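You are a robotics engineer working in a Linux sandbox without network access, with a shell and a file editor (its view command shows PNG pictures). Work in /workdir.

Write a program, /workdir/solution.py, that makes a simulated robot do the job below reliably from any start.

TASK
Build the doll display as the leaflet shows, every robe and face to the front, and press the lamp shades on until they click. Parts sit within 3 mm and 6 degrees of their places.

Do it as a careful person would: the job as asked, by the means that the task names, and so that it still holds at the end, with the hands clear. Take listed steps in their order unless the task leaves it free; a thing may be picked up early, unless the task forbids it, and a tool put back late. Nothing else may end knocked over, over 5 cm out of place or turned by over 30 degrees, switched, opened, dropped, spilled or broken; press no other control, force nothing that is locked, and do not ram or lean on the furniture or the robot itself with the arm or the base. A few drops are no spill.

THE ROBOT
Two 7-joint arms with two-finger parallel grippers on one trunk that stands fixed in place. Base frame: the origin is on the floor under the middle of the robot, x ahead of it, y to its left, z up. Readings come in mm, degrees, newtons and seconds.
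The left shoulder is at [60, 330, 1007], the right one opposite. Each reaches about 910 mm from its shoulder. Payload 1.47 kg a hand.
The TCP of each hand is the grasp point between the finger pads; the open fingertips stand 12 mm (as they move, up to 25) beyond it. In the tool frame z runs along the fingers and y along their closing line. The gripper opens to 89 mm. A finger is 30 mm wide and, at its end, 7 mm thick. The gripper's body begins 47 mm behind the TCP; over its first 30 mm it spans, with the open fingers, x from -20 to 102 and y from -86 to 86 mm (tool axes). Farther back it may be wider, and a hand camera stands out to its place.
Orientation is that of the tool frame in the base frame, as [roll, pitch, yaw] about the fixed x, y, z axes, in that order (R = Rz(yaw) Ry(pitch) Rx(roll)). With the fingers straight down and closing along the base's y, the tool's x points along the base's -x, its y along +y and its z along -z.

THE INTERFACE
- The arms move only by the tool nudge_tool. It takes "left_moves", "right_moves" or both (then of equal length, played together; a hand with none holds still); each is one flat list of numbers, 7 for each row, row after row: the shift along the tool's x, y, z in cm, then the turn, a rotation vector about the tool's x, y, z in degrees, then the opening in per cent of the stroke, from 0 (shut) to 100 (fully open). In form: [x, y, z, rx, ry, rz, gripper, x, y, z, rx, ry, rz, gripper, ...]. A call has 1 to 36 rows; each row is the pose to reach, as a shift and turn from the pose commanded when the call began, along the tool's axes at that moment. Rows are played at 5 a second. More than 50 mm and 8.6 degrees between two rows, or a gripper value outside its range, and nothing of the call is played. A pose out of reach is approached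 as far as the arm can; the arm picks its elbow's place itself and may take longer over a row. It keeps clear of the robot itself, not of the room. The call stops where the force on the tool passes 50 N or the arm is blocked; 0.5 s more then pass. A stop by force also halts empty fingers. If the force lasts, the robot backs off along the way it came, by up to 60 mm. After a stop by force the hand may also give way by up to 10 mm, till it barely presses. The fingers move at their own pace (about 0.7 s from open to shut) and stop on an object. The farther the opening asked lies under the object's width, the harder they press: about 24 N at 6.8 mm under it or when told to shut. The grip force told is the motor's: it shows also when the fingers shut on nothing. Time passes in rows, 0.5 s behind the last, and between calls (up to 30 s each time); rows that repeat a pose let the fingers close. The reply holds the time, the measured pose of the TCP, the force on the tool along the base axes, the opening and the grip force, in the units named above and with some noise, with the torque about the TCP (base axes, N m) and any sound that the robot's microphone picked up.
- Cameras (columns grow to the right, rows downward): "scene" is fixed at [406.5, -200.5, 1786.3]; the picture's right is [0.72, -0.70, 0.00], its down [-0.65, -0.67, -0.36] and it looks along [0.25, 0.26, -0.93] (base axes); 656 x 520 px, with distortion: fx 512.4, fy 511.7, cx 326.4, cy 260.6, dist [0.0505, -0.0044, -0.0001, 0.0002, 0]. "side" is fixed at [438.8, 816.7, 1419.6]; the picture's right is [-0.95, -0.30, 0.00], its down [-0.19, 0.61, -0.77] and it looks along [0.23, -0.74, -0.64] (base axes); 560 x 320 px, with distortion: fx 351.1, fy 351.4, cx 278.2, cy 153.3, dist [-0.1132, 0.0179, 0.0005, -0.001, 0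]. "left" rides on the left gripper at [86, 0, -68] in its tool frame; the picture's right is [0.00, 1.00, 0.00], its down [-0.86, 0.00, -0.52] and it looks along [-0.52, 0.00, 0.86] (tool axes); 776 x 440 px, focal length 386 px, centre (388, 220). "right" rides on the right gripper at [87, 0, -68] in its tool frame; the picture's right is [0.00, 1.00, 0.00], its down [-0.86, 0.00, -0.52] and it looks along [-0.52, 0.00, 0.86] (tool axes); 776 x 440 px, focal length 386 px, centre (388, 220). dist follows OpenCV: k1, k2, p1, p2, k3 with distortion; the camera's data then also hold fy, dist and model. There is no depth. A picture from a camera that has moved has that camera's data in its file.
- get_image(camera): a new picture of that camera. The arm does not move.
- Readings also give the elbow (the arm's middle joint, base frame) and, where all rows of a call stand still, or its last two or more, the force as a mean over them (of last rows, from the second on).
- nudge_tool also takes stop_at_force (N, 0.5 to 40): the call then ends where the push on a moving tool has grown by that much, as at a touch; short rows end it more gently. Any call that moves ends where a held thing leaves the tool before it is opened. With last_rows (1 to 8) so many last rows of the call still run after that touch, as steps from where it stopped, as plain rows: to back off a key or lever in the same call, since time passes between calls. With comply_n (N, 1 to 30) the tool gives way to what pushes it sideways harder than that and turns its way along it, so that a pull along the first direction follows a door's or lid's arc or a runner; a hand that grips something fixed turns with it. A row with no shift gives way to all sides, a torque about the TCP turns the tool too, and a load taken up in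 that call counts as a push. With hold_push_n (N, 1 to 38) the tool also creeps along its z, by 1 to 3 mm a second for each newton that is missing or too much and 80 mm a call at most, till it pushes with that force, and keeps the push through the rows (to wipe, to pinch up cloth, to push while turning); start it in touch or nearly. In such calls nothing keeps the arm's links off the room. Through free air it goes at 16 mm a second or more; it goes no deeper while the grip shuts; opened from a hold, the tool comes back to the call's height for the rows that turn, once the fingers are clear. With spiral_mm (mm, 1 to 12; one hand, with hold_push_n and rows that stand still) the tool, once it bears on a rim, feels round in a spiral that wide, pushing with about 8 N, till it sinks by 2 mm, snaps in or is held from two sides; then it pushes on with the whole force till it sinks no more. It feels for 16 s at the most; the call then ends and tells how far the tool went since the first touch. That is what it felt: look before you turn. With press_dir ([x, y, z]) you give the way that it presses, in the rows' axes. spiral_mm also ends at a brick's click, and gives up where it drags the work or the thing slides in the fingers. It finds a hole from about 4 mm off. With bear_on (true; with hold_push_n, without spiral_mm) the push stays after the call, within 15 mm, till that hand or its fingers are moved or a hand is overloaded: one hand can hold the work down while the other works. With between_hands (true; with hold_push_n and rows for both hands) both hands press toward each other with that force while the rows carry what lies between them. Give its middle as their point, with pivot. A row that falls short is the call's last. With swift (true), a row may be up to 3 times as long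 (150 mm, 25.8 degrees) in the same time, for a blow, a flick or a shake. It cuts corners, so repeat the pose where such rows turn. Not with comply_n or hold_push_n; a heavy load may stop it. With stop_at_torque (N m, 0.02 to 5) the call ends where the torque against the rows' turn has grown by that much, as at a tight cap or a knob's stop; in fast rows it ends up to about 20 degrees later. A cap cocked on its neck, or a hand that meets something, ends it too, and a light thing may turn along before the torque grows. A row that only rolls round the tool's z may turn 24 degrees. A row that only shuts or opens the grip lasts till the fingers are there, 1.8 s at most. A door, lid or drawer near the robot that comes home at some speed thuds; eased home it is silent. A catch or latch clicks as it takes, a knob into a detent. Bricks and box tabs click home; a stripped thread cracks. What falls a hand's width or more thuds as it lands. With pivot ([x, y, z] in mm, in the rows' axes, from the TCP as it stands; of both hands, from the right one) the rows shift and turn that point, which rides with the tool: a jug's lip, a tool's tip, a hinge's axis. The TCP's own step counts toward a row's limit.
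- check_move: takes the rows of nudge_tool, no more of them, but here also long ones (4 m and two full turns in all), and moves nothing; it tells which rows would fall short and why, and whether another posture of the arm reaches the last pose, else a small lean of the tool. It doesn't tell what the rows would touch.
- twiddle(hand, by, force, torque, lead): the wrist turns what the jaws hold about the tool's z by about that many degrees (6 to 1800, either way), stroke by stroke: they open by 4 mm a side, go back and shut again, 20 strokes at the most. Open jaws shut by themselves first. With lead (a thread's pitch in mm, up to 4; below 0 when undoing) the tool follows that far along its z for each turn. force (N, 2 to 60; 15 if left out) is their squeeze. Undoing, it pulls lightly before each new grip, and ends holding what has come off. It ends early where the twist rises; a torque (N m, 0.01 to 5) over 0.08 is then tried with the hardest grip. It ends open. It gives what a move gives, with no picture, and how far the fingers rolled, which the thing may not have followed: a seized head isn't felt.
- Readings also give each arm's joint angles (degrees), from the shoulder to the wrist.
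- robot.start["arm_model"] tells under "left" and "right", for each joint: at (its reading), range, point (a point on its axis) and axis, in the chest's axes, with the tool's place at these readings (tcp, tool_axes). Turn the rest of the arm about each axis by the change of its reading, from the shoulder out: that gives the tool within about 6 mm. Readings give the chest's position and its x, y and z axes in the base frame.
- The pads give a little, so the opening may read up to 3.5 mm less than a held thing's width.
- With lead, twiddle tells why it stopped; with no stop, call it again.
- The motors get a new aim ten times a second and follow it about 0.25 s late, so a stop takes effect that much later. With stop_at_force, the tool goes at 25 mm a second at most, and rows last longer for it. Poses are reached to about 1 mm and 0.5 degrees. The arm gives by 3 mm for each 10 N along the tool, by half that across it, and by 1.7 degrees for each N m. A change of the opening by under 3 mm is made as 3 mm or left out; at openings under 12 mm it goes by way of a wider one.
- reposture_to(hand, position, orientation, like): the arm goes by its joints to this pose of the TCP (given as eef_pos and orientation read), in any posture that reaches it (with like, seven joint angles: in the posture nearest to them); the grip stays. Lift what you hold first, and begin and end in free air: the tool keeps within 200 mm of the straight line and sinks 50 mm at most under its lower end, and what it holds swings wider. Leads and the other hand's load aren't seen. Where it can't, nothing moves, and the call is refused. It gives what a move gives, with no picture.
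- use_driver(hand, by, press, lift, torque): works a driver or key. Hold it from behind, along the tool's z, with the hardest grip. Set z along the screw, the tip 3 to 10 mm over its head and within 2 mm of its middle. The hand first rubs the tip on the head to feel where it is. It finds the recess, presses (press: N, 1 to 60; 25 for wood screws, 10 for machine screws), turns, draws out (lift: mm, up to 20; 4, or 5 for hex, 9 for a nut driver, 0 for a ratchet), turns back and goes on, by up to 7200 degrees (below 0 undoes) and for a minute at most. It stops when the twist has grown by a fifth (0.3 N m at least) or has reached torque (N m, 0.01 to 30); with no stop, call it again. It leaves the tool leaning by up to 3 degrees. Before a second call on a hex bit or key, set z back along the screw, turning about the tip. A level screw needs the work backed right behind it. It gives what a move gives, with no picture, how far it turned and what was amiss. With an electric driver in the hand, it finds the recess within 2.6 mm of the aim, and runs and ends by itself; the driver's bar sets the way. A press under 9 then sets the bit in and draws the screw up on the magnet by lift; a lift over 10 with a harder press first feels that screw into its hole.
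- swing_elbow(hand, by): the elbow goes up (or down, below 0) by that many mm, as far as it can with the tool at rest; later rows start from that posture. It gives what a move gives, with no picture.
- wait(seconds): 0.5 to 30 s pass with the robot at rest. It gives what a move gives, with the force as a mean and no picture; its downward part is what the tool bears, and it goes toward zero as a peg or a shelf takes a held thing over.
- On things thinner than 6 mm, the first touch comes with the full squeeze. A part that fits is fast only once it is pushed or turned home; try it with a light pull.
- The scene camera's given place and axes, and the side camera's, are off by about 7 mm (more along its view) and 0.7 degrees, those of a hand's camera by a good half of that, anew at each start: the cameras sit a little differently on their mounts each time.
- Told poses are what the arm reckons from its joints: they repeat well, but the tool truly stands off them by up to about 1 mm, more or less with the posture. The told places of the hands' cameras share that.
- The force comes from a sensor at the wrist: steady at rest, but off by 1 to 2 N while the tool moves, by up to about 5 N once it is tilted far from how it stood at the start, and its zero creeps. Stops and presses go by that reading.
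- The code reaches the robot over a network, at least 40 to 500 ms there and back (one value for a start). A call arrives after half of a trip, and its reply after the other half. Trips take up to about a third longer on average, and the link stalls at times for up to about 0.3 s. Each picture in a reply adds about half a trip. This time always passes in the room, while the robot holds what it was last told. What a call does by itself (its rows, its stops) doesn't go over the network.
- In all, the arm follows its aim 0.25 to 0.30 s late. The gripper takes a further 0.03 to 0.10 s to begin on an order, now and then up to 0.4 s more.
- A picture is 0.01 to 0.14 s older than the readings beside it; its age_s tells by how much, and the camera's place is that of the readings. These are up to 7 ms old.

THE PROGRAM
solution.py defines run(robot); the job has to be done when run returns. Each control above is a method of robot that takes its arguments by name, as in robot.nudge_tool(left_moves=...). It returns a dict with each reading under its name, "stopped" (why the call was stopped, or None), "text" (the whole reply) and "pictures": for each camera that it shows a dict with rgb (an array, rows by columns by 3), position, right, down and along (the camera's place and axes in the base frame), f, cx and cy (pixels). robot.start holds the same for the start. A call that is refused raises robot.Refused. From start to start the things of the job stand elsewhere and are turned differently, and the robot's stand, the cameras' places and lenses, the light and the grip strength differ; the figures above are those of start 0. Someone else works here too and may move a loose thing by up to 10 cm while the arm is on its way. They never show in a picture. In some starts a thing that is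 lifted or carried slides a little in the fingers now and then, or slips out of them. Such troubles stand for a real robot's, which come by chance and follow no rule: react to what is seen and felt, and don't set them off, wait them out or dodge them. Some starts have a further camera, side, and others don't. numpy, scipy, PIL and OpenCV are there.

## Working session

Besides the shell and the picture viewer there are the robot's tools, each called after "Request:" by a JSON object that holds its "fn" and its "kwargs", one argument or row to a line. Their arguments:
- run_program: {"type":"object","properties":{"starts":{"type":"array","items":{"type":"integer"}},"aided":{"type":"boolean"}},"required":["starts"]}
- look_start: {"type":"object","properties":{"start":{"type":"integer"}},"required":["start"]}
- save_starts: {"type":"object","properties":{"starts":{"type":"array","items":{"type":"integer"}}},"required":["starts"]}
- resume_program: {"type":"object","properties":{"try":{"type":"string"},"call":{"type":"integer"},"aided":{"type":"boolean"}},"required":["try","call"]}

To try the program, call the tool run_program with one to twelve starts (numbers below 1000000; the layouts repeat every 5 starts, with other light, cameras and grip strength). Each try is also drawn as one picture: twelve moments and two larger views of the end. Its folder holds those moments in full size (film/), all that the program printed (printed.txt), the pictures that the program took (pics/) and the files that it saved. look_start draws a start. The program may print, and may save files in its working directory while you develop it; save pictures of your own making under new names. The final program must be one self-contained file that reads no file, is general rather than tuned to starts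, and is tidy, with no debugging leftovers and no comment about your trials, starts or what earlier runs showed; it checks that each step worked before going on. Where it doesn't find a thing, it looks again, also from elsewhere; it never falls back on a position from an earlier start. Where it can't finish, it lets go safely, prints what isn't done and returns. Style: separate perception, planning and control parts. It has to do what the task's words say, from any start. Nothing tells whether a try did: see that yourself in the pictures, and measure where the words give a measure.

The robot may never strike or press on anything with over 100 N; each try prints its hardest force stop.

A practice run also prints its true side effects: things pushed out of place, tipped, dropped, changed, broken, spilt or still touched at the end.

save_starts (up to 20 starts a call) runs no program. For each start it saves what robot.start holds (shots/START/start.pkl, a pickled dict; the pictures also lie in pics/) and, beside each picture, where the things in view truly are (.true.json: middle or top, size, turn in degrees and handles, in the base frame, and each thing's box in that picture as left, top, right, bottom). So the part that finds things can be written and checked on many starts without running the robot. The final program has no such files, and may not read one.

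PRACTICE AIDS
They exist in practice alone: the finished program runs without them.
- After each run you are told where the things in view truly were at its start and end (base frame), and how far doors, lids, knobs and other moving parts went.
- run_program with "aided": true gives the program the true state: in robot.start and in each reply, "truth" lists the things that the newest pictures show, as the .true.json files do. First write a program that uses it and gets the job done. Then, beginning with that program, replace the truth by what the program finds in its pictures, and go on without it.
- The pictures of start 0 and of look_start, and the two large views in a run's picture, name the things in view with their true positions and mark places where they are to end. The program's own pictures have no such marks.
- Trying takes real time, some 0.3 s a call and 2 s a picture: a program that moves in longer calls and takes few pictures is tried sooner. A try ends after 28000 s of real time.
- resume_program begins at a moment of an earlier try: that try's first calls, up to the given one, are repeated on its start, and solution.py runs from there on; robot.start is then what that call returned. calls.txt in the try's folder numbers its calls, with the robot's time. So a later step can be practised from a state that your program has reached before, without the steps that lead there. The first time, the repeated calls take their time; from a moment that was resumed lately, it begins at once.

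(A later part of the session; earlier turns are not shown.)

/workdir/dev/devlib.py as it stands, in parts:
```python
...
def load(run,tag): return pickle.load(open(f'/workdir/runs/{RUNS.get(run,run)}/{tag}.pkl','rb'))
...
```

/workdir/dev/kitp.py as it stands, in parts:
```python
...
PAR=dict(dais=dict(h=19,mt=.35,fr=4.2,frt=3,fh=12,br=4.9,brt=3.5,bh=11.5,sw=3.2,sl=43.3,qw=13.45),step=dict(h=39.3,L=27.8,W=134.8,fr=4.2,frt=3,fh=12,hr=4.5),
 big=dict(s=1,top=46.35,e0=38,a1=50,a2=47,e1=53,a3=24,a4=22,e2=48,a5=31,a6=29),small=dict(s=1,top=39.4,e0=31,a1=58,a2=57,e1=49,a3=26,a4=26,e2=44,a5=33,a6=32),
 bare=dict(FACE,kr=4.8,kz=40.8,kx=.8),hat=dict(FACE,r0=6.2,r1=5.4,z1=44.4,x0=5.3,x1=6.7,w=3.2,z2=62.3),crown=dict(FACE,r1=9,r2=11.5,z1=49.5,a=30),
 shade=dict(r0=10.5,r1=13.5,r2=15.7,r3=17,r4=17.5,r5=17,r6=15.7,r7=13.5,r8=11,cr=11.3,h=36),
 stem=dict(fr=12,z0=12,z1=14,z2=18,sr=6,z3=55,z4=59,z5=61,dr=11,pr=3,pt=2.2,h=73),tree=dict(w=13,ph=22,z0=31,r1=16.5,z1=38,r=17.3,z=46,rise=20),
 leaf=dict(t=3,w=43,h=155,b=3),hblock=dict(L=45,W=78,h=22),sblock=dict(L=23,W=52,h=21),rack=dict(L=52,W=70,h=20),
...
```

```bash
cd /workdir; cat dev/kitp.py dev/devlib.py; python3 -c "
import pickle
P=pickle.load(open('dev/PAR.pkl','rb'))
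for k,v in P.items(): print(k,{a:round(float(b),2) for a,b in v.items()})
"
```

```text
TABLE=740.
def in_workspace(p): return (p[...,0]>500)&(p[...,0]<900)&(p[...,1]>-540)&(p[...,1]<640)
def peg(r,z,at,h=12): return lathe([(r,z),(r,z+h-3),(r-1.5,z+h)],'wood',LIGHT,at,16)
def dais(P):
    z=P['h']
    S=[box((-80,80),(-150,150),(0,z),'black',DARK),box((-76,-12),(-95,95),(z-1,z+P['mt']),'red',None)]
    S+=[lathe([(P['fr'],z),(P['fr'],z+P['fh']-3),(P['frt'],z+P['fh'])],'wood',unit([0,1,.3]),(-46,k*60),16) for k in(-1,0,1)]+[lathe([(P['br'],z),(P['br'],z+P['bh']-3),(P['brt'],z+P['bh'])],'wood',LIGHT,(26,k*75),16) for k in(-1,1)]
    Mk=[frame((-76,-12),(-95,95),z+P['mt'],RED)]
    Mk+=[frame((68-P['sw'],68+P['sw']),(k*90-P['sl'],k*90+P['sl']),z,DARK) for k in(-1,0,1)]
    Mk+=[frame((-46-P['qw'],-46+P['qw']),(k*122-P['qw'],k*122+P['qw']),z,ANY) for k in(-1,1)]
    return Shape(S,Mk)
def stepshape(P):
    z=P['h']
    return Shape([box((-P['L'],P['L']),(-P['W'],P['W']),(0,z),'red',RED)]+[lathe([(P['fr'],z),(P['fr'],z+P['fh']-3),(P['frt'],z+P['fh'])],'wood',unit([0,1,.3]),(0,k*42),16) for k in(-1,1)],
       [Mark(ring(P['hr'],z,(0,k*110),16),UP,DARK) for k in(-1,1)])
def body(P,R,h,paint):
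    m=lambda half,tone: motif(R,h/4,.75*h,half,tone)
    WH=unit([0,1,1])
    def white(p):
        a=np.degrees(np.abs(np.arctan2(p[:,1],-p[:,0]))); e=np.degrees(np.arcsin(np.clip((p[:,2]-h/4)/(.75*h),-1,1)))
        return (a<P['a1']*np.minimum(1,(e-P['e0'])/(70-P['e0'])))|((a<22)&(e<8)&(p[:,2]>.5))
    return Shape([lathe([(.92*R,0),(.97*R,.04*h),(.992*R,.12*h)]+arc(R,h/4,.75*h*P['s'],0,int(np.degrees(np.arccos(4.2/R)))),paint)],
        [Mark(ring(4.15,P['top'],count=20),UP,DARK),m([(0,P['e0']),(P['a1'],70),(P['a2'],77)],WH),m([(0,P['e1']),(P['a3'],70),(P['a4'],77)],WH),m([(0,P['e2']),(P['a5'],70),(P['a6'],77)],-WH)],white)
def head(P,kind):
    z=26.5
    S=[lathe(arc(12.5,z,12.75),'black'),lathe([(2.6,0),(4,3),(4,15)],'wood',count=16)]
    Mk=[motif(12.5,z,12.75,[(0,-70),(45,-58),(70,-32),(P['f0'],-10),(P['f1'],6),(P['f2'],24),(40,P['f3']),(20,P['f4']),(0,P['f5'])],LIGHT)]
    if kind=='bare': S+=[lathe(arc(P['kr'],P['kz'],P['kr']),'black',DARK,(P['kx'],0),16)]
    if kind=='hat': S+=[lathe([(P['r0'],37),(P['r1'],P['z1'])],'black',DARK,count=20),box((P['x0'],P['x1']),(-P['w'],P['w']),(40,P['z2']),'black',DARK)]
    if kind=='crown':
        S+=[lathe([(5,38),(P['r1'],P['z1'])],'gold',None,count=12)]
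        a=np.radians(np.arange(13)*30+P['a']); r=np.where(np.arange(13)%2,P['r1'],P['r2'])
        Mk+=[Mark(np.c_[r*np.cos(a),r*np.sin(a),np.full(13,P['z1'])],UP,unit([1,.8,0]))]
    def white(p):
        a=np.degrees(np.arctan2(p[:,1],-p[:,0])); e=np.degrees(np.arctan2(p[:,2]-z,np.hypot(p[:,0],p[:,1])))
        return (np.hypot(a/74,(e+11)/59.5)<1)&(np.hypot(p[:,0],p[:,1])>4.5)
    return Shape(S,Mk,white)
def shade(P):
    return Shape([lathe([(P['r%d'%i],z) for i,z in enumerate((0,4,8,12,16.5,21,25,29,33))],'white'),lathe([(P['cr'],33),(P['cr'],P['h'])],'black')])
def stem(P):
    return Shape([lathe([(2.8,0),(4.2,3),(4.2,12)],'black',count=16),lathe([(P['fr'],P['z0']),(P['fr'],P['z1']),(P['sr'],P['z2'])],'black',DARK),lathe([(P['sr'],P['z2']),(P['sr'],P['z3'])],'black',ANY,count=24),
        lathe([(P['sr'],P['z3']),(P['dr'],P['z4']),(P['dr'],P['z5'])],'black'),lathe([(P['pr'],P['z5']),(P['pr'],P['h']-2.5),(P['pt'],P['h'])],'gold',unit([1,.7,-.5]),count=16)])
def tree(P,paint):
    return Shape([box((-P['w'],P['w']),(-P['w'],P['w']),(0,P['ph']),'wood'),lathe([(2.5,P['ph']),(2.5,34)],'black',count=12),
        lathe([(2.5,P['z0']),(P['r1'],P['z1'])]+arc(P['r'],P['z'],P['rise'],0,87),paint)])
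def leaf(P):
    t,w,h,b=P['t'],P['w'],P['h'],P['b']
    Mk=[Mark([(s*t,y,z) for y,z in [(-w+b,b),(w-b,b),(w-b,h-b),(-w+b,h-b),(-w+b,b)][::s]],[s,0,0],unit([1,.6,-.3])) for s in(-1,1)]
    return Shape([box((-t,t),(-w,w),(0,h),'gold',DARK)],Mk)
def block(P): return Shape([box((-P['L'],P['L']),(-P['W'],P['W']),(0,P['h']),'wood')],[frame((-P['L'],P['L']),(-P['W'],P['W']),P['h'],LIGHT)])
def slab(x,z,y,r,tone):
    a=np.radians(np.linspace(0,90,4)); c,s=r*np.cos(a),r*np.sin(a)
    return Solid([(sx*(x-r+ci),yy,z[1]-r+si) for sx in(-1,1) for ci,si in zip(c,s) for yy in y]+[(sx*x,yy,z[0]) for sx in(-1,1) for yy in y],'black',tone)
def tipz(w): return 12.3+np.sqrt(55**2-(w/2-8.93)**2)-42.04
def fing(P,w=88.8):
    t=tipz(w)+P['dz']; y=w/2+P['dy']; S=[]
    for s in(-1,1):
        S+=[slab(P['px'],(t-40,t-P['pz']),(s*y,s*(y+P['t1'])),P['pr'],DARK),slab(P['bx'],(t-P['bl'],t),(s*(y+P['t1']),s*(y+P['t2'])),P['br'],DARK),slab(P['cx'],(t-40,t-P['cz']),(s*(y+P['t2']),s*(y+P['t3'])),P['cr'],DARK)]
        S+=[box((-19,19),(s*(y+2),s*(y+24)),(t-56,t-35),'black',None)]
    return Shape(S)
FACE=dict(f0=74,f1=70,f2=60,f3=40,f4=47,f5=48.5)
PAR=dict(dais=dict(h=19,mt=.35,fr=4.2,frt=3,fh=12,br=4.9,brt=3.5,bh=11.5,sw=3.2,sl=43.3,qw=13.45),step=dict(h=39.3,L=27.8,W=134.8,fr=4.2,frt=3,fh=12,hr=4.5),
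 big=dict(s=1,top=46.35,e0=38,a1=50,a2=47,e1=53,a3=24,a4=22,e2=48,a5=31,a6=29),small=dict(s=1,top=39.4,e0=31,a1=58,a2=57,e1=49,a3=26,a4=26,e2=44,a5=33,a6=32),
 bare=dict(FACE,kr=4.8,kz=40.8,kx=.8),hat=dict(FACE,r0=6.2,r1=5.4,z1=44.4,x0=5.3,x1=6.7,w=3.2,z2=62.3),crown=dict(FACE,r1=9,r2=11.5,z1=49.5,a=30),
 shade=dict(r0=10.5,r1=13.5,r2=15.7,r3=17,r4=17.5,r5=17,r6=15.7,r7=13.5,r8=11,cr=11.3,h=36),
 stem=dict(fr=12,z0=12,z1=14,z2=18,sr=6,z3=55,z4=59,z5=61,dr=11,pr=3,pt=2.2,h=73),tree=dict(w=13,ph=22,z0=31,r1=16.5,z1=38,r=17.3,z=46,rise=20),
 leaf=dict(t=3,w=43,h=155,b=3),hblock=dict(L=45,W=78,h=22),sblock=dict(L=23,W=52,h=21),rack=dict(L=52,W=70,h=20),
 fing=dict(dz=0,dy=0,px=15,pz=1,pr=3,t1=2,bx=16,bl=38,br=3,t2=7,cx=8.5,cz=7.5,cr=3,t3=13.3))
if os.path.exists('/workdir/dev/PAR.pkl'):
    for k,v in pickle.load(open('/workdir/dev/PAR.pkl','rb')).items(): PAR[k].update({a:b for a,b in v.items() if a in PAR[k]})
MK=dict(dais=dais,step=stepshape,big=lambda P,c='blue':body(P,25.9,47,c),small=lambda P,c='pink':body(P,21.9,40,c),bare=lambda P:head(P,'bare'),hat=lambda P:head(P,'hat'),crown=lambda P:head(P,'crown'),shade=shade,stem=stem,tree=lambda P,c='pink':tree(P,c),leaf=leaf,hblock=block,sblock=block,rack=block,fing=fing)
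import glob, pickle, json, sys, time, os
for f in ('s0_head','s1_solids','s3_fit'): exec(open(f'/workdir/dev/{f}.py').read())
np.set_printoptions(precision=2,suppress=True,linewidth=170)
RUNS={'0a':'003_start0','0':'004_start0','1':'005_start1','2':'006_start2','3':'006_start3','4':'006_start4'}
def told(pic):
    return Pose(pic['position'], Rotation.from_matrix(np.c_[pic['right'],pic['down'],pic['along']]).as_matrix())
def load(run,tag): return pickle.load(open(f'/workdir/runs/{RUNS.get(run,run)}/{tag}.pkl','rb'))
def tags(run,pat): return sorted(os.path.basename(f)[:-4] for f in glob.glob(f'/workdir/runs/{RUNS.get(run,run)}/{pat}.pkl'))
def truth(run): return json.load(open(f'/workdir/shots/{run[0]}/pics/000_scene.true.json'))['things']
def tpose(run,name,k=0):
    t=[t for t in truth(run) if name in t['name']][k]
    return Pose.upright([*t['centre'][:2],t['foot_top_z'][0]],t['yaw']+90)
def draw(view,items,scale=3,crop=None,gamma=0.75):
    """items: (outline,pose)"""
    im=(255*(view.rgb[...,::-1]/255)**gamma).astype(np.uint8)
    im=cv2.resize(im,None,fx=scale,fy=scale,interpolation=cv2.INTER_CUBIC); al=[]
    for o,pose in items:
        if not len(o.points): continue
        px=view.project(pose(o.points)); al.append(px)
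        off,st=nearest_edges(o.edge_strength(pose,5),5,1.0)
        for q,a,b in zip(px,off,st):
            c=(0,255,0) if abs(a)<1 and b>3 else (255,0,255)
            cv2.circle(im,tuple(np.rint(((q+.5)*scale-.5)*16).astype(int)),16,c,-1,cv2.LINE_AA,4)
    if crop and al:
        al=np.concatenate(al); a=np.maximum(al.min(0)-crop,0)*scale; b=(al.max(0)+crop)*scale
        im=im[int(a[1]):int(b[1]),int(a[0]):int(b[0])]
    return im
def mont(ims,cols,out='/tmp/a.png',size=None):
    if size: ims=[cv2.resize(i,None,fx=size/max(i.shape[:2]),fy=size/max(i.shape[:2]),interpolation=cv2.INTER_AREA if size<max(i.shape[:2]) else cv2.INTER_CUBIC) for i in ims]
    h,w=max(i.shape[0] for i in ims),max(i.shape[1] for i in ims)
    ims=[cv2.copyMakeBorder(i,0,h-i.shape[0],0,w-i.shape[1],0) for i in ims]
    while len(ims)%cols: ims.append(np.zeros_like(ims[0]))
    cv2.imwrite(out,np.vstack([np.hstack(ims[i:i+cols]) for i in range(0,len(ims),cols)]))
NOM=Pose([86.5,0,-67.3],Rotation.from_euler('xyz',[-31.15,0,90],degrees=True).as_matrix())
exec(open('/workdir/dev/kitp.py').read())
def mounts(f='/workdir/dev/m_cam.pkl'): return {k:Pose(*v) for k,v in pickle.load(open(f,'rb')).items()}
def getview(run,tag,M):
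    d=load(run,tag); h='r' if tag[0]=='r' or tag.startswith('leaf') else 'l'
    tool=told(d['pic'])@NOM.inverse()
    v=View(d['pic'],tool@M[run[0],h],[(fing(PAR['fing'],d['w']),tool)]); v.tool=tool; v.tool2=Pose(d['p'],d['R']); v.key=(run[0],h); v.tag=tag
    return v
def rectify(v,pose,xr,yr,z,s=4,grid=10):
    X,Y=np.meshgrid(np.arange(xr[1],xr[0],-1/s),np.arange(yr[1],yr[0],-1/s),indexing='ij')
    im=v.sample(v.project(pose(np.dstack([X,Y,np.full_like(X,z)]))))[...,::-1]
    im=(255*(im/255)**.6).astype(np.uint8)
    for x in range(int(np.ceil(xr[0]/grid))*grid,int(xr[1]),grid):
        for y in range(int(np.ceil(yr[0]/grid))*grid,int(yr[1]),grid):
            cv2.circle(im,(int((yr[1]-y)*s),int((xr[1]-x)*s)),2 if x%50==0 and y%50==0 else 1,(255,255,0),-1)
    return im
dais {'h': 18.05, 'mt': 0.58, 'fr': 3.85, 'frt': 2.95, 'fh': 11.01, 'br': 4.94, 'brt': 3.77, 'bh': 11.37, 'sw': 3.08, 'sl': 43.18, 'qw': 13.45}
step {'h': 39.14, 'L': 27.72, 'W': 134.68, 'fr': 3.58, 'frt': 2.94, 'fh': 11.06, 'hr': 4.54}
big {'s': 1.03, 'top': 46.35, 'e0': 35.88, 'a1': 50.03, 'a2': 43.3, 'e1': 52.98, 'a3': 22.61, 'a4': 18.19, 'e2': 47.59, 'a5': 31.05, 'a6': 28.25}
small {'s': 1.02, 'top': 38.73, 'e0': 29.77, 'a1': 57.81, 'a2': 51.02, 'e1': 49.8, 'a3': 26.09, 'a4': 22.11, 'e2': 43.14, 'a5': 36.16, 'a6': 33.17}
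bare {'f0': 75.75, 'f1': 71.74, 'f2': 60.73, 'f3': 39.46, 'f4': 45.74, 'f5': 48.3, 'kr': 4.72, 'kz': 41.26, 'kx': 0.05}
hat {'f0': 75.64, 'f1': 72.06, 'f2': 60.98, 'f3': 39.76, 'f4': 46.05, 'f5': 48.55, 'r0': 8.24, 'r1': 5.05, 'z1': 45.07, 'x0': 5.43, 'x1': 6.81, 'w': 3.19, 'z2': 62.12}
crown {'f0': 74.2, 'f1': 72.13, 'f2': 60.82, 'f3': 39.21, 'f4': 45.8, 'f5': 48.29, 'r1': 12.13, 'r2': 8.99, 'z1': 49.19, 'a': 30.26}
shade {'r0': 9.54, 'r1': 14.04, 'r2': 15.82, 'r3': 17.14, 'r4': 17.3, 'r5': 17.53, 'r6': 16.33, 'r7': 13.5, 'r8': 13.11, 'cr': 11.46, 'h': 35.17}
stem {'fr': 11.85, 'z0': 12.0, 'z1': 15.31, 'z2': 18.0, 'sr': 5.75, 'z3': 55.0, 'z4': 60.42, 'z5': 62.65, 'dr': 9.83, 'pr': 2.77, 'pt': 2.28, 'h': 72.12}
tree {'w': 12.99, 'ph': 21.29, 'z0': 31.0, 'r1': 16.68, 'z1': 38.16, 'r': 18.45, 'z': 46.16, 'rise': 22.46}
leaf {'t': 2.81, 'w': 42.41, 'h': 154.98, 'b': 3.21}
hblock {'L': 45.02, 'W': 75.0, 'h': 24.1}
sblock {'L': 24.93, 'W': 54.84, 'h': 21.97}
rack {'L': 52.45, 'W': 68.57, 'h': 21.98}
fing {'dz': -0.04, 'dy': 0.02, 'px': 14.68, 'pz': 0.88, 'pr': 2.83, 't1': 1.77, 'bx': 15.85, 'bl': 38.0, 'br': 3.18, 't2': 6.86, 'cx': 7.67, 'cz': 8.52, 'cr': 4.07, 't3': 13.92}
```

```bash
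cd /workdir; cat dev/x_arm.py dev/e4.py dev/t12.py dev/t13.py dev/t14.py dev/ba.py dev/t16.py; ls runs/008_start0 | head -80; cat dev/mont.py
```

```text
import pickle
def leaning(azimuth, tilt):
    return Rotation.from_euler('ZY', [azimuth, -tilt], degrees=True).as_matrix() @ np.diag([1., -1, -1])
NOM=Pose([86.5,0,-67.3],Rotation.from_euler('xyz',[-31.15,0,90],degrees=True).as_matrix())
class Arm:
    def __init__(s, robot, hand):
        s.robot,s.hand=robot,hand; s.chain=Chain(robot.start,hand); s.note(robot.start); s.opening=88.8
    def note(s,r):
        h=s.hand; s.reply=r
        s.tool=Pose(r[h+'_eef_pos'],Rotation.from_euler('xyz',r[h+'_orientation'],degrees=True).as_matrix())
        s.q=np.radians(r[h+'_joint angles']); s.width=r[h+'_width']; s.force=np.array(r[h+'_contact_force']); s.grip=r[h+'_finger_force']
        return r
    def move(s,goal=None,opening=None,pace=25,rest=0,**kw):
        goal=s.tool if goal is None else goal
        if opening is not None: s.opening=opening
        d=s.tool.R.T@(goal.p-s.tool.p); rv=s.tool.R.T@s.tool.turn_to(goal)
        n=int(max(1,np.ceil(np.linalg.norm(d)/pace),np.ceil(np.linalg.norm(rv)/6)))
        rows=[[*(d*k/n/10),*(rv*k/n),min(100,s.opening/0.888)] for k in list(range(1,n+1))+[n]*rest]
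        r=s.note(s.robot.nudge_tool(**{s.hand+'_moves':[float(v) for r in rows for v in r]},**kw))
        if r['stopped']: print('  stop',r['stopped'][:60])
        return r
    def by(s,d,**kw): return s.move(s.tool.shifted(d),**kw)
    def post(s,goal,depth=0):
        q=s.chain.solve(goal)
        if q is None: print('unreach',s.hand,goal.p); return False
        try: s.note(s.robot.reposture_to(hand=s.hand,position=goal.p.tolist(),orientation=Rotation.from_matrix(goal.R).as_euler('xyz',degrees=True).tolist(),like=np.degrees(q).tolist()))
        except s.robot.Refused as e:
            print('refused',depth,s.hand,s.tool.p,goal.p)
            if depth==2: return False
            mid=s.tool.turned(s.tool.turn_to(goal)/2,s.tool.p).shifted((goal.p-s.tool.p)/2)
            return s.post(mid,depth+1) and s.post(goal,depth+1)
        return True
    def look(s,tag,other=None):
        r=s.robot.get_image(camera=s.hand); pic=r['pictures'][s.hand]
        o=None if other is None else dict(p=other.tool.p,R=other.tool.R,w=other.width,q=other.q)
        pickle.dump(dict(pic=pic,p=s.tool.p,R=s.tool.R,w=s.width,other=o,truth=r.get('truth')),open(tag+'.pkl','wb'))
        cv2.imwrite(tag+'.png',pic['rgb'][...,::-1])
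    def aim(s,target,dist,az,tilt):
        R=leaning(az,tilt); cam=Pose((0,0,0),R)@NOM
        return Pose(np.array(target)-cam.R[:,2]*dist-cam.p,R)
def tipz(w): return 12.3+12.7*(1-(w/88.8)**2)
def run(robot):
    np.set_printoptions(precision=1,suppress=True)
    T=robot.start['truth']
    def where(n,k=0): return np.array([t for t in T if n in t['name']][k]['centre'])
    R_,L_=Arm(robot,'right'),Arm(robot,'left')
    park={L_:Pose([450,400,1080],leaning(0,20)),R_:Pose([450,-400,1080],leaning(0,20))}
    for A in park: A.post(park[A])
    def visit(A,B,tag,xy,z,width,az,tilt,cx,cz,squeeze=0,zs=930):
        sg=1 if A is L_ else -1
        R=leaning(az,tilt); off=R@[cx,0,tipz(width)-cz]
        g=Pose(np.r_[xy,z]-off,R)
        A.move(opening=min(88.8,width+14))
        if not A.post(g.shifted([0,0,110])): return
        A.move(g.shifted([0,0,50]))
        A.move(g,stop_at_force=5); print(tag,'at',A.tool.p-g.p)
        A.move(opening=squeeze); print(' closed',A.width,A.grip,A.force); g=A.tool
        A.by([0,0,110]); print(' lifted',A.width,A.grip,A.force)
        show=np.array([500,sg*130,1120]); R2=leaning(-sg*75,tilt)
        A.post(Pose(show-R2@[cx,0,tipz(width)-cz],R2))
        for i,(t,d) in enumerate(((118,190),(140,190))):
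            if B.post(B.aim(show,d+20,sg*88,t)): B.look(f'{tag}_side{i}',A)
        A.look(tag+'_own',B); B.post(park[B])
        A.post(g.shifted([0,0,110])); A.move(g.shifted([0,0,30])); A.move(g.shifted([0,0,-3]),stop_at_force=3,pace=3)
        print(' down',A.tool.p-g.p,A.force)
        A.move(opening=min(88.8,width+14)); A.by([0,0,110]); A.post(park[A])
    visit(R_,L_,'big',where('purple')[:2],758,51,0,40,-2,14)
    visit(R_,L_,'small',where('green')[:2],757,44,0,40,-3,12)
    visit(R_,L_,'shade',[679,-351],759,36,0,40,-3,12)
    visit(R_,L_,'bare',where('bare',0)[:2],776,25,0,45,-9,7)
    visit(R_,L_,'hat',where('hat')[:2],776,25,0,45,-9,7)
    visit(R_,L_,'crown',where('crown')[:2],776,25,0,45,-9,7)
    visit(L_,R_,'stem',where('stem')[:2],790,11,0,45,10,6)
    visit(L_,R_,'tree',[628,457],790,36,0,45,0,14)

    for A in (R_,):
        B=L_; show=np.array([500,-60,1120])
        A.post(Pose(show,leaning(0,30)))
        B.post(B.aim(show+[-30,0,50],330,-88,105))
        for w in (88.8,60,30,0):
            A.move(opening=w); B.look(f'hand_s{int(w)}',A); A.look(f'hand_o{int(w)}',B)
        A.move(opening=88.8)
        A.post(Pose(show,leaning(60,30))); B.look('hand_t0',A)
        A.post(Pose(show,leaning(88,0))); B.look('hand_t1',A)
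        A.post(Pose(show,leaning(-80,0))); B.look('hand_t2',A)
exec(open('/workdir/dev/devlib.py').read())
M=mounts(); out={}
todo=[('dais','dais',None,0,1),('step','step',None,0,1),('leaf','leaf',None,6,3),('hblock','hblock',None,0,1),('rack','rack',None,0,1),('sblock','sblock',None,0,1)]+[(c,'big',c,0,1) for c in('blue','purple')]+[(c,'small',c,0,1) for c in('pink','yellow','green')]+[(c+'tree','tree',c,0,1) for c in('pink','green')]+[('shade','shade',None,0,2),('crown','crown',None,8,1),('hat','hat',None,8,1),('bare','bare',None,8,3),('stem','stem',None,9,2)]
for run in sys.argv[1]:
    VS=[getview(run,t,M) for t in tags(run,'[rl]s?')]; known=[]; t0=time.time(); T=truth(run)
    for name,k,c,z,n in todo:
        S=MK[k](PAR[k],*([c] if c else []))
        for i in range(n):
            res=[]
            for g in propose(S,VS,known,740+z,False):
                f=Fit(S,g,VS,[5,5,1,.3+3*(k=='leaf'),.3+3*(k=='leaf'),8 if S.radius<45 else 3],known,pivot=[0,0,0])
                l=likeness(S,f.pose.p[None],f.pose.R[None],VS,[v.unexplained(known) for v in VS])[0][0]
                res.append((f.score*l,f.score,l,f.pose))
            res.sort(key=lambda r:-r[0])
            if not res: print(run,name,'NONE'); continue
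            p=res[0][3]; known.append((S,p)); out[run,name,i]=(k,c,p.p,p.R)
            t=min(T,key=lambda t:np.hypot(*(t['centre'][:2]-p.p[:2])))
            print(run,name.ljust(9),p.p.round(),round(p.yaw),*['%.2f/%.2f'%r[1:3] for r in res], (t['name'][:9],(p.p[:2]-t['centre'][:2]).round(1),round(wrap(p.yaw-t['yaw']-90))) if np.hypot(*(t['centre'][:2]-p.p[:2]))<12 else '')
    print('time',time.time()-t0)
pickle.dump(out,open('/tmp/found.pkl','wb'))
pal=dict(grey=(128,128,128),black=(0,0,0),white=(255,255,255),red=(0,0,255),pink=(200,130,255),wood=(60,110,160),gold=(0,170,210),yellow=(0,255,255),blue=(255,0,0),purple=(200,0,140),green=(0,160,0))
pal=np.array([pal[p] for p in PAINTS]+[(60,60,0),(0,80,80)],np.uint8)
mont([pal[VS[i].paints] for i in(0,1,3,4)],2)
exec(open('/workdir/dev/devlib.py').read())
M=mounts(); out={}
for run in '01234':
    VS=[getview(run,t,M) for t in tags(run,'[rl]s?')+tags(run,'lt?')]; known=[]
    def put(name,k,c,p): out[run,name]=(k,c,p.p,p.R); known.append((MK[k](PAR[k],*([c] if c else [])),p))
    put('dais','dais',None,tpose(run,'dais')); put('step','step',None,tpose(run,'step'))
    for n,k in(('blue','big'),('purple','big'),('pink','small'),('yellow','small'),('green','small')): put(n,k,n,tpose(run,n))
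    put('hat','hat',None,tpose(run,'hat')); put('crown','crown',None,tpose(run,'crown'))
    for i in range(3):
        put('bare%d'%i,'bare',None,tpose(run,'bare',i))
        g=tpose(run,'leaf',i); S=leaf(PAR['leaf']); f=Fit(S,g,VS[:3]+VS[6:],[1,1,.5,1,3,1],axes=g.R); put('leaf%d'%i,'leaf',None,f.pose)
    def best(S,gs,sl): return max((Fit(S,g,VS,sl,known,pivot=[0,0,0]) for g in gs),key=lambda f:f.score)
    b=tpose(run,'bare',2).p; d=tpose(run,'bare',1).p-tpose(run,'bare',0).p; yaw=np.degrees(np.arctan2(d[1],d[0]))-90
    f=best(block(PAR['hblock']),[Pose.upright([*b[:2],740],yaw)@Pose([-26,0,0])],[5,5,.3,.1,.1,2]); put('hblock','hblock',None,f.pose); print(run,f.score,end=' ')
    g=tpose(run,'leaf',1); f=best(block(PAR['rack']),[Pose.upright([*g.p[:2],740],g.yaw-90)],[5,5,.3,.1,.1,2]); put('rack','rack',None,f.pose); print(f.score,end=' ')
    for n,k,c in(('sblock','sblock',None),('ptree','tree','pink'),('gtree','tree','green'),('shade0','shade',None),('shade1','shade',None)):
        S=MK[k](PAR[k],*([c] if c else [])); G=propose(S,VS,known,740,False); f=best(S,G if k!='tree' else [G[0]@Pose.upright([0,0,0],a) for a in range(0,90,15)],[5,5,.3,.1,.1,15 if k=='tree' else 4]); put(n,k,c,f.pose); print(n,f.pose.p[:2].round(),round(f.score,2),end=' ')
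    sb=Pose(*out[run,'sblock'][2:]); print(sb.inverse()(tpose(run,'stem').p))
    for i in(0,1):
        f=best(stem(PAR['stem']),[sb@Pose([0,50*i-25,9])],[3,3,.3,1,1,.1]); put('stem%d'%i,'stem',None,f.pose)
pickle.dump(out,open('/workdir/dev/poses.pkl','wb'))
exec(open('/workdir/dev/ba.py').read())
M=mounts(); B=BA(); PO=pickle.load(open('/workdir/dev/poses.pkl','rb'))
SIG=dict(big={'s':.02,'top':.3,'*':4},small={'s':.02,'top':.3,'*':4},bare={'*':2},crown={'a':3,'*':2},dais={'mt':.1,'*':1},fing={'*':.3,'cr':2,'cz':1,'cx':1},shade={'*':1},stem={'*':1.5},hblock={'*':4},rack={'*':4},sblock={'*':4})
for k in PAR: B.shapevar(k,PAR[k],SIG.get(k,{}))
FW=float(sys.argv[1])
for run in '01234':
    SH={n:(MK[k](PAR[k],*([c] if c else [])),Pose(p,R),k) for (r,n),(k,c,p,R) in PO.items() if r==run}
    VS=[getview(run,t,M) for t in tags(run,'[lr]??')]
    for h in 'lr':
        B.var(('m',run,h),np.zeros(6),[2,2,2,.5,.5,.5])
        D=[v for v in VS if v.tag[0]==h]; pic=dict(load(run,D[0].tag)['pic']); pic['rgb']=np.percentile([d.rgb for d in D],75,axis=0)
        B.obs.append(dict(shape='fing',view=View(pic,NOM),cam=lambda V,k=(run,h):M[k]@local(V[('m',)+k]),pose=lambda V:Pose(),deps=[('m',run,h)],w=FW,name=(run,h,'fing'),spacing=2))
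    for v in VS: B.var(('v',run,v.tag),np.zeros(6),[.25]*3+[.03]*3)
    for n,(S,p0,k) in SH.items():
        tl=2 if k in('bare','hat','crown','stem','leaf') else .1
        B.var((run,n),np.zeros(6),[2,2,.3,tl,tl,.5 if k in('big','small','bare','hat','crown','shade','stem') else 3])
        bl=[(a,b) for kk,(a,b,_) in SH.items() if kk!=n and np.linalg.norm(b.p-p0.p)<230]
        for v in VS:
            if np.linalg.norm(v.camera.p-p0.p)>(330 if S.radius<45 else 460): continue
            o=Outline(S,p0,v); 
            if len(o.points)<25: continue
            bv=[(a,b) for a,b in bl if a.hides(b,v.camera.p,p0(o.points),3).any()]
            B.obs.append(dict(shape=k,view=v,blockers=bv,cam=lambda V,v=v,kv=('v',run,v.tag):mv(v.tool,V[kv])@M[v.key]@local(V[('m',)+v.key]),pose=lambda V,p0=p0,key=(run,n):mv(p0,V[key]),deps=[(run,n),('v',run,v.tag),('m',)+v.key],name=(run,v.tag,n),spacing=3 if S.radius<45 else 6))
for w in eval(sys.argv[2]): r=B.step(w,MK)
print(r,len(B.obs))
for k in MK: print(k,'met %.2f'%np.mean([o['met'] for o in B.obs if o['shape']==k]),' '.join('%s=%.2f'%kv for kv in B.P(k).items()))
pickle.dump({k:B.P(k) for k in MK},open('/workdir/dev/PAR.pkl','wb'))
for (r,n),(k,c,p,R) in PO.items(): q=mv(Pose(p,R),B.v[r,n][0]); PO[r,n]=(k,c,q.p,q.R)
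pickle.dump(PO,open('/workdir/dev/poses.pkl','wb'))
pickle.dump({k:((m@local(B.v[('m',)+k][0])).p,(m@local(B.v[('m',)+k][0])).R) for k,m in M.items()},open('/workdir/dev/m_cam.pkl','wb'))
print('fing',[round(o['met'],2) for o in B.obs if o['shape']=='fing'],'viewsd',np.std([v[0] for k,v in B.v.items() if k[0]=='v'],0))
ims=[]
for k in ('stem','tree','leaf','fing'):
    L=sorted([o for o in B.obs if o['shape']==k],key=lambda o:-len(o['ol'].points))[:18:3]; ims+=[draw(o['view'],[(o['ol'],o['at'])],5,8) for o in L]
mont(ims,6,size=260)
exec(open('/workdir/dev/devlib.py').read())
import scipy.sparse as sp, scipy.sparse.linalg as spl
def mv(pose,d,about=None):
    return pose.turned(d[3:],pose.p if about is None else about).shifted(d[:3])
def local(d): return Pose(d[:3],Rotation.from_rotvec(np.array(d[3:]),degrees=True).as_matrix())
class BA:
    """vars: name -> [value array, prior mean, sigma]; obs: dict(shape=fn(P), pname, pose=fn(vals), cam=fn(vals), deps, view, blockers)"""
    def __init__(s): s.v={}; s.obs=[]; s.keys={}
    def var(s,n,val,sig): val=np.array(val,float); s.v[n]=[val,val.copy(),np.broadcast_to(np.array(sig,float),val.shape).copy()]
    def shapevar(s,n,P,sig): s.keys[n]=list(P); s.var(n,list(P.values()),[sig.get(k,sig.get('*',2)) for k in P])
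    def P(s,n,val=None): return dict(zip(s.keys[n],s.v[n][0] if val is None else val))
    def step(s,width,makers,w0=1.):
        off={};n=0
        for k,v in s.v.items(): off[k]=n; n+=len(v[0])
        vals={k:v[0] for k,v in s.v.items()}
        shp={k:mk(s.P(k)) for k,mk in makers.items()}
        dsh={k:[(mk(s.P(k,vals[k]+1e-3*e)).points-shp[k].points)*1e3 for e in np.eye(len(vals[k]))] for k,mk in makers.items()}
        H=np.zeros((n,n)); g=np.zeros(n); stats=[]
        for o in s.obs:
            v=o['view']; v.camera=o['cam'](vals); pose=o['pose'](vals); S=shp[o['shape']]
            ol=Outline(S,pose,v,o.get('blockers',()),o.get('spacing',3.)); o['ol']=ol; o['at']=pose
            if len(ol.points)<5: o['rms']=0; o['met']=0; continue
            r,st=nearest_edges(ol.edge_strength(pose,6),6,1.5*width)
            base=ol.across(pose); J=[];idx=[]
            for k in o['deps']:
                for i in range(len(vals[k])):
                    vv=dict(vals); vv[k]=vals[k].copy(); vv[k][i]+=1e-3
                    v.camera=o['cam'](vv); J.append((ol.across(o['pose'](vv))-base)*1e3); idx.append(off[k]+i)
            v.camera=o['cam'](vals)
            a,b,sh=ol.rows[:,0].astype(int),ol.rows[:,1].astype(int),ol.rows[:,2:3]
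            for i,d in enumerate(dsh[o['shape']]):
                J.append((np.sum(v.project(pose(ol.points+1e-3*(d[a]*(1-sh)+d[b]*sh)))*ol.normals,1)-base)*1e3); idx.append(off[o['shape']]+i)
            if 'bias' in o: J.append(np.ones(len(r))); idx.append(off[o['bias']]); r=r-vals[o['bias']][0]
            J=np.array(J).T; w=w0*o.get('w',1)*st**2/(st**2+64)/(1+(r/width)**2)**2
            H[np.ix_(idx,idx)]+=J.T@(w[:,None]*J); g[idx]+=J.T@(w*r)
            m=(abs(r)<1)&(st>3); o['met']=m.mean(); o['rms']=np.sqrt(np.mean(r[m]**2)) if m.any() else 0; o['res']=(r,m); stats.append((o['met'],o['rms']))
        for k,(val,mu,sig) in s.v.items():
            i=off[k]+np.arange(len(val)); H[i,i]+=1/sig**2; g[i]+=(mu-val)/sig**2
        d=np.linalg.solve(H,g); s.sd=np.sqrt(np.diag(np.linalg.inv(H))); s.off=off
        for k in s.v: s.v[k][0]=s.v[k][0]+d[off[k]:off[k]+len(s.v[k][0])]
        return np.mean(stats,0)
    def show(s,k): print(k,' '.join('%s=%.2f(%.2f)'%(a,b,c) for (a,b),c in zip(s.P(k).items(),s.sd[s.off[k]:])))
exec(open('/workdir/dev/devlib.py').read())
M=mounts(); PO=pickle.load(open('poses.pkl','rb')); G=lambda r,n:Pose(*PO[r,n][2:])
for r in '01234':
    for h,L in(('hblock',['hat','crown','bare0','bare1','bare2']),('sblock',['stem0','stem1']),('rack',['leaf0','leaf1','leaf2'])):
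        print(r,h,*[(G(r,h).inverse()@G(r,n))([0,0,14]).round(1) for n in L],*[Rotation.from_matrix((G(r,h).inverse()@G(r,n)).R).as_euler('xyz',degrees=True).round(1) for n in L if h=='rack'])
ims=[]
U,V=np.meshgrid(np.arange(110,-110,-.75),np.arange(110,-110,-.75),indexing='ij'); th=np.radians(np.hypot(U,V)); ph=np.arctan2(V,U)
n=np.dstack([np.sin(th)*np.cos(ph),np.sin(th)*np.sin(ph),np.cos(th)]); pts=n*[19.6,19.6,23.6]+[0,0,46.1]
for name in('ptree','gtree'):
  for r in '01234':
    acc=0;wt=0;pose=G(r,name)
    for t in tags(r,'l[slt]?'):
        v=getview(r,t,M); w=pose(pts); px=v.project(w); d=v.camera.p-w; f=np.sum(n@pose.R.T*unit(d),-1); ok=v.contains(px)&(f>.3)
        q=np.rint(px*ok[...,None]).astype(int); ok&=v.paints[q[...,1],q[...,0]]!=UNSEEN
        for k in range(3): ok&=~leaf(PAR['leaf']).hides(G(r,'leaf%d'%k),v.camera.p,w.reshape(-1,3),2).reshape(ok.shape)
        ww=(ok*f**2/np.linalg.norm(d,axis=-1)**4)[...,None]; acc=acc+ww*v.sample(px); wt=wt+ww
    ims.append((255*(acc/np.maximum(wt,1e-20)/255)**.7).astype(np.uint8)[...,::-1])
mont(ims,5); pickle.dump(ims,open('/tmp/trees.pkl','wb'))
bare_own.pkl
bare_own.png
bare_side1.pkl
bare_side1.png
big_own.pkl
big_own.png
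big_side1.pkl
big_side1.png
calls.txt
crown_own.pkl
crown_own.png
crown_side1.pkl
crown_side1.png
film
film.png
hand_o0.pkl
hand_o0.png
hand_o30.pkl
hand_o30.png
hand_o60.pkl
hand_o60.png
hand_o88.pkl
hand_o88.png
hand_s0.pkl
hand_s0.png
hand_s30.pkl
hand_s30.png
hand_s60.pkl
hand_s60.png
hand_s88.pkl
hand_s88.png
hand_t0.pkl
hand_t0.png
hand_t1.pkl
hand_t1.png
hand_t2.pkl
hand_t2.png
hat_own.pkl
hat_own.png
hat_side1.pkl
hat_side1.png
pics
printed.txt
shade_own.pkl
shade_own.png
shade_side1.pkl
shade_side1.png
small_own.pkl
small_own.png
small_side1.pkl
small_side1.png
solution.py
stem_own.pkl
stem_own.png
stem_side1.pkl
stem_side1.png
tree_own.pkl
tree_own.png
tree_side1.pkl
tree_side1.png
import sys,cv2,numpy as np
out,cols=sys.argv[1],int(sys.argv[2])
sc=float(sys.argv[3])
ims=[cv2.imread(f) for f in sys.argv[4:]]
h,w=max(i.shape[0] for i in ims),max(i.shape[1] for i in ims)
ims=[cv2.copyMakeBorder(i,0,h-i.shape[0],0,w-i.shape[1],0) for i in ims]
while len(ims)%cols: ims.append(np.zeros_like(ims[0]))
m=np.vstack([np.hstack(ims[i:i+cols]) for i in range(0,len(ims),cols)])
cv2.imwrite(out,cv2.resize(m,None,fx=sc,fy=sc,interpolation=cv2.INTER_CUBIC if sc>1 else cv2.INTER_AREA))
```

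View /workdir/start0/pics/000_scene.png

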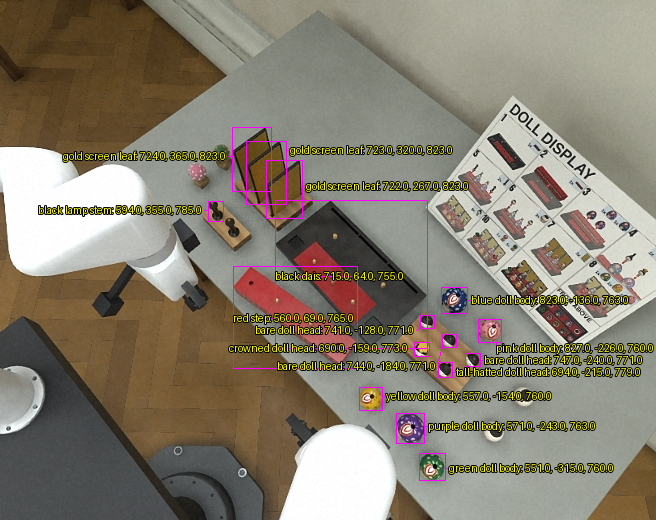

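View /workdir/start0/pics/000_side.png

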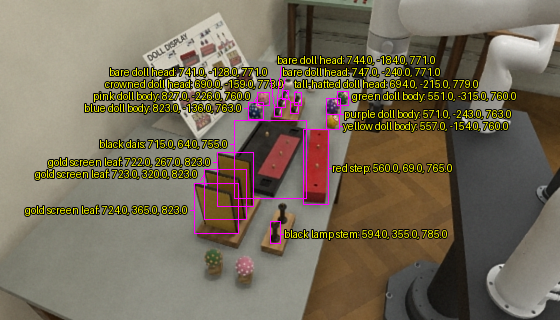

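```bash
cd /workdir; ls runs/004_start0 | grep png | tr '\n' ' '; ls runs/007_start0 | grep png | tr '\n' ' '; python3 dev/mont.py /tmp/a.png 2 1 runs/005_start1/rs0.png runs/005_start1/rs1.png runs/005_start1/rs2.png runs/005_start1/ls0.png runs/005_start1/ls1.png runs/005_start1/rd0.png; python3 dev/mont.py /tmp/b.png 2 1 runs/008_start0/{big,shade,bare,crown,stem,tree}_own.png; cat runs/008_start0/calls.txt | head -40
```

```text
film.png ld0.png ld1.png ld2.png ld3.png ld4.png ld5.png ld6.png ll0.png ll1.png ll2.png ls0.png ls1.png ls2.png lt0.png lt1.png lt2.png lt3.png rb0.png rb1.png rd0.png rd1.png rd2.png rd3.png rh0.png rh1.png rh2.png rh3.png rp0.png rp1.png rp2.png rp3.png rp4.png rs0.png rs1.png rs2.png bare_at.png bare_held.png bare_pre.png big_at.png big_held.png big_pre.png crown_at.png crown_held.png crown_pre.png film.png hat_at.png hat_held.png hat_pre.png shade_at.png shade_held.png shade_pre.png small_at.png small_held.png small_pre.png stem_at.png stem_held.png stem_pre.png tree_at.png tree_held.png tree_pre.png 1 3.6 s reposture_to
2 7.0 s reposture_to
3 8.2 s nudge_tool
4 10.6 s reposture_to
5 12.1 s nudge_tool
6 14.8 s nudge_tool
7 16.9 s nudge_tool
8 18.9 s nudge_tool
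9 21.7 s reposture_to
10 24.5 s reposture_to
11 26.4 s reposture_to
12 28.4 s reposture_to
13 29.6 s reposture_to
14 31.3 s reposture_to
15 32.5 s reposture_to
16 32.7 s get_image
17 33.1 s get_image
18 36.9 s reposture_to
19 39.7 s reposture_to
20 41.3 s nudge_tool
21 44.6 s nudge_tool
22 45.8 s nudge_tool
23 47.8 s nudge_tool
24 50.2 s reposture_to
25 51.3 s nudge_tool
26 53.7 s reposture_to
27 55.0 s nudge_tool
28 57.9 s nudge_tool
29 59.5 s nudge_tool
30 61.3 s nudge_tool
31 64.7 s reposture_to
32 66.1 s reposture_to
33 67.8 s reposture_to
34 70.6 s reposture_to
35 72.6 s reposture_to
36 74.6 s reposture_to
37 75.8 s reposture_to
38 77.3 s reposture_to
39 78.5 s reposture_to
40 78.7 s get_image
```

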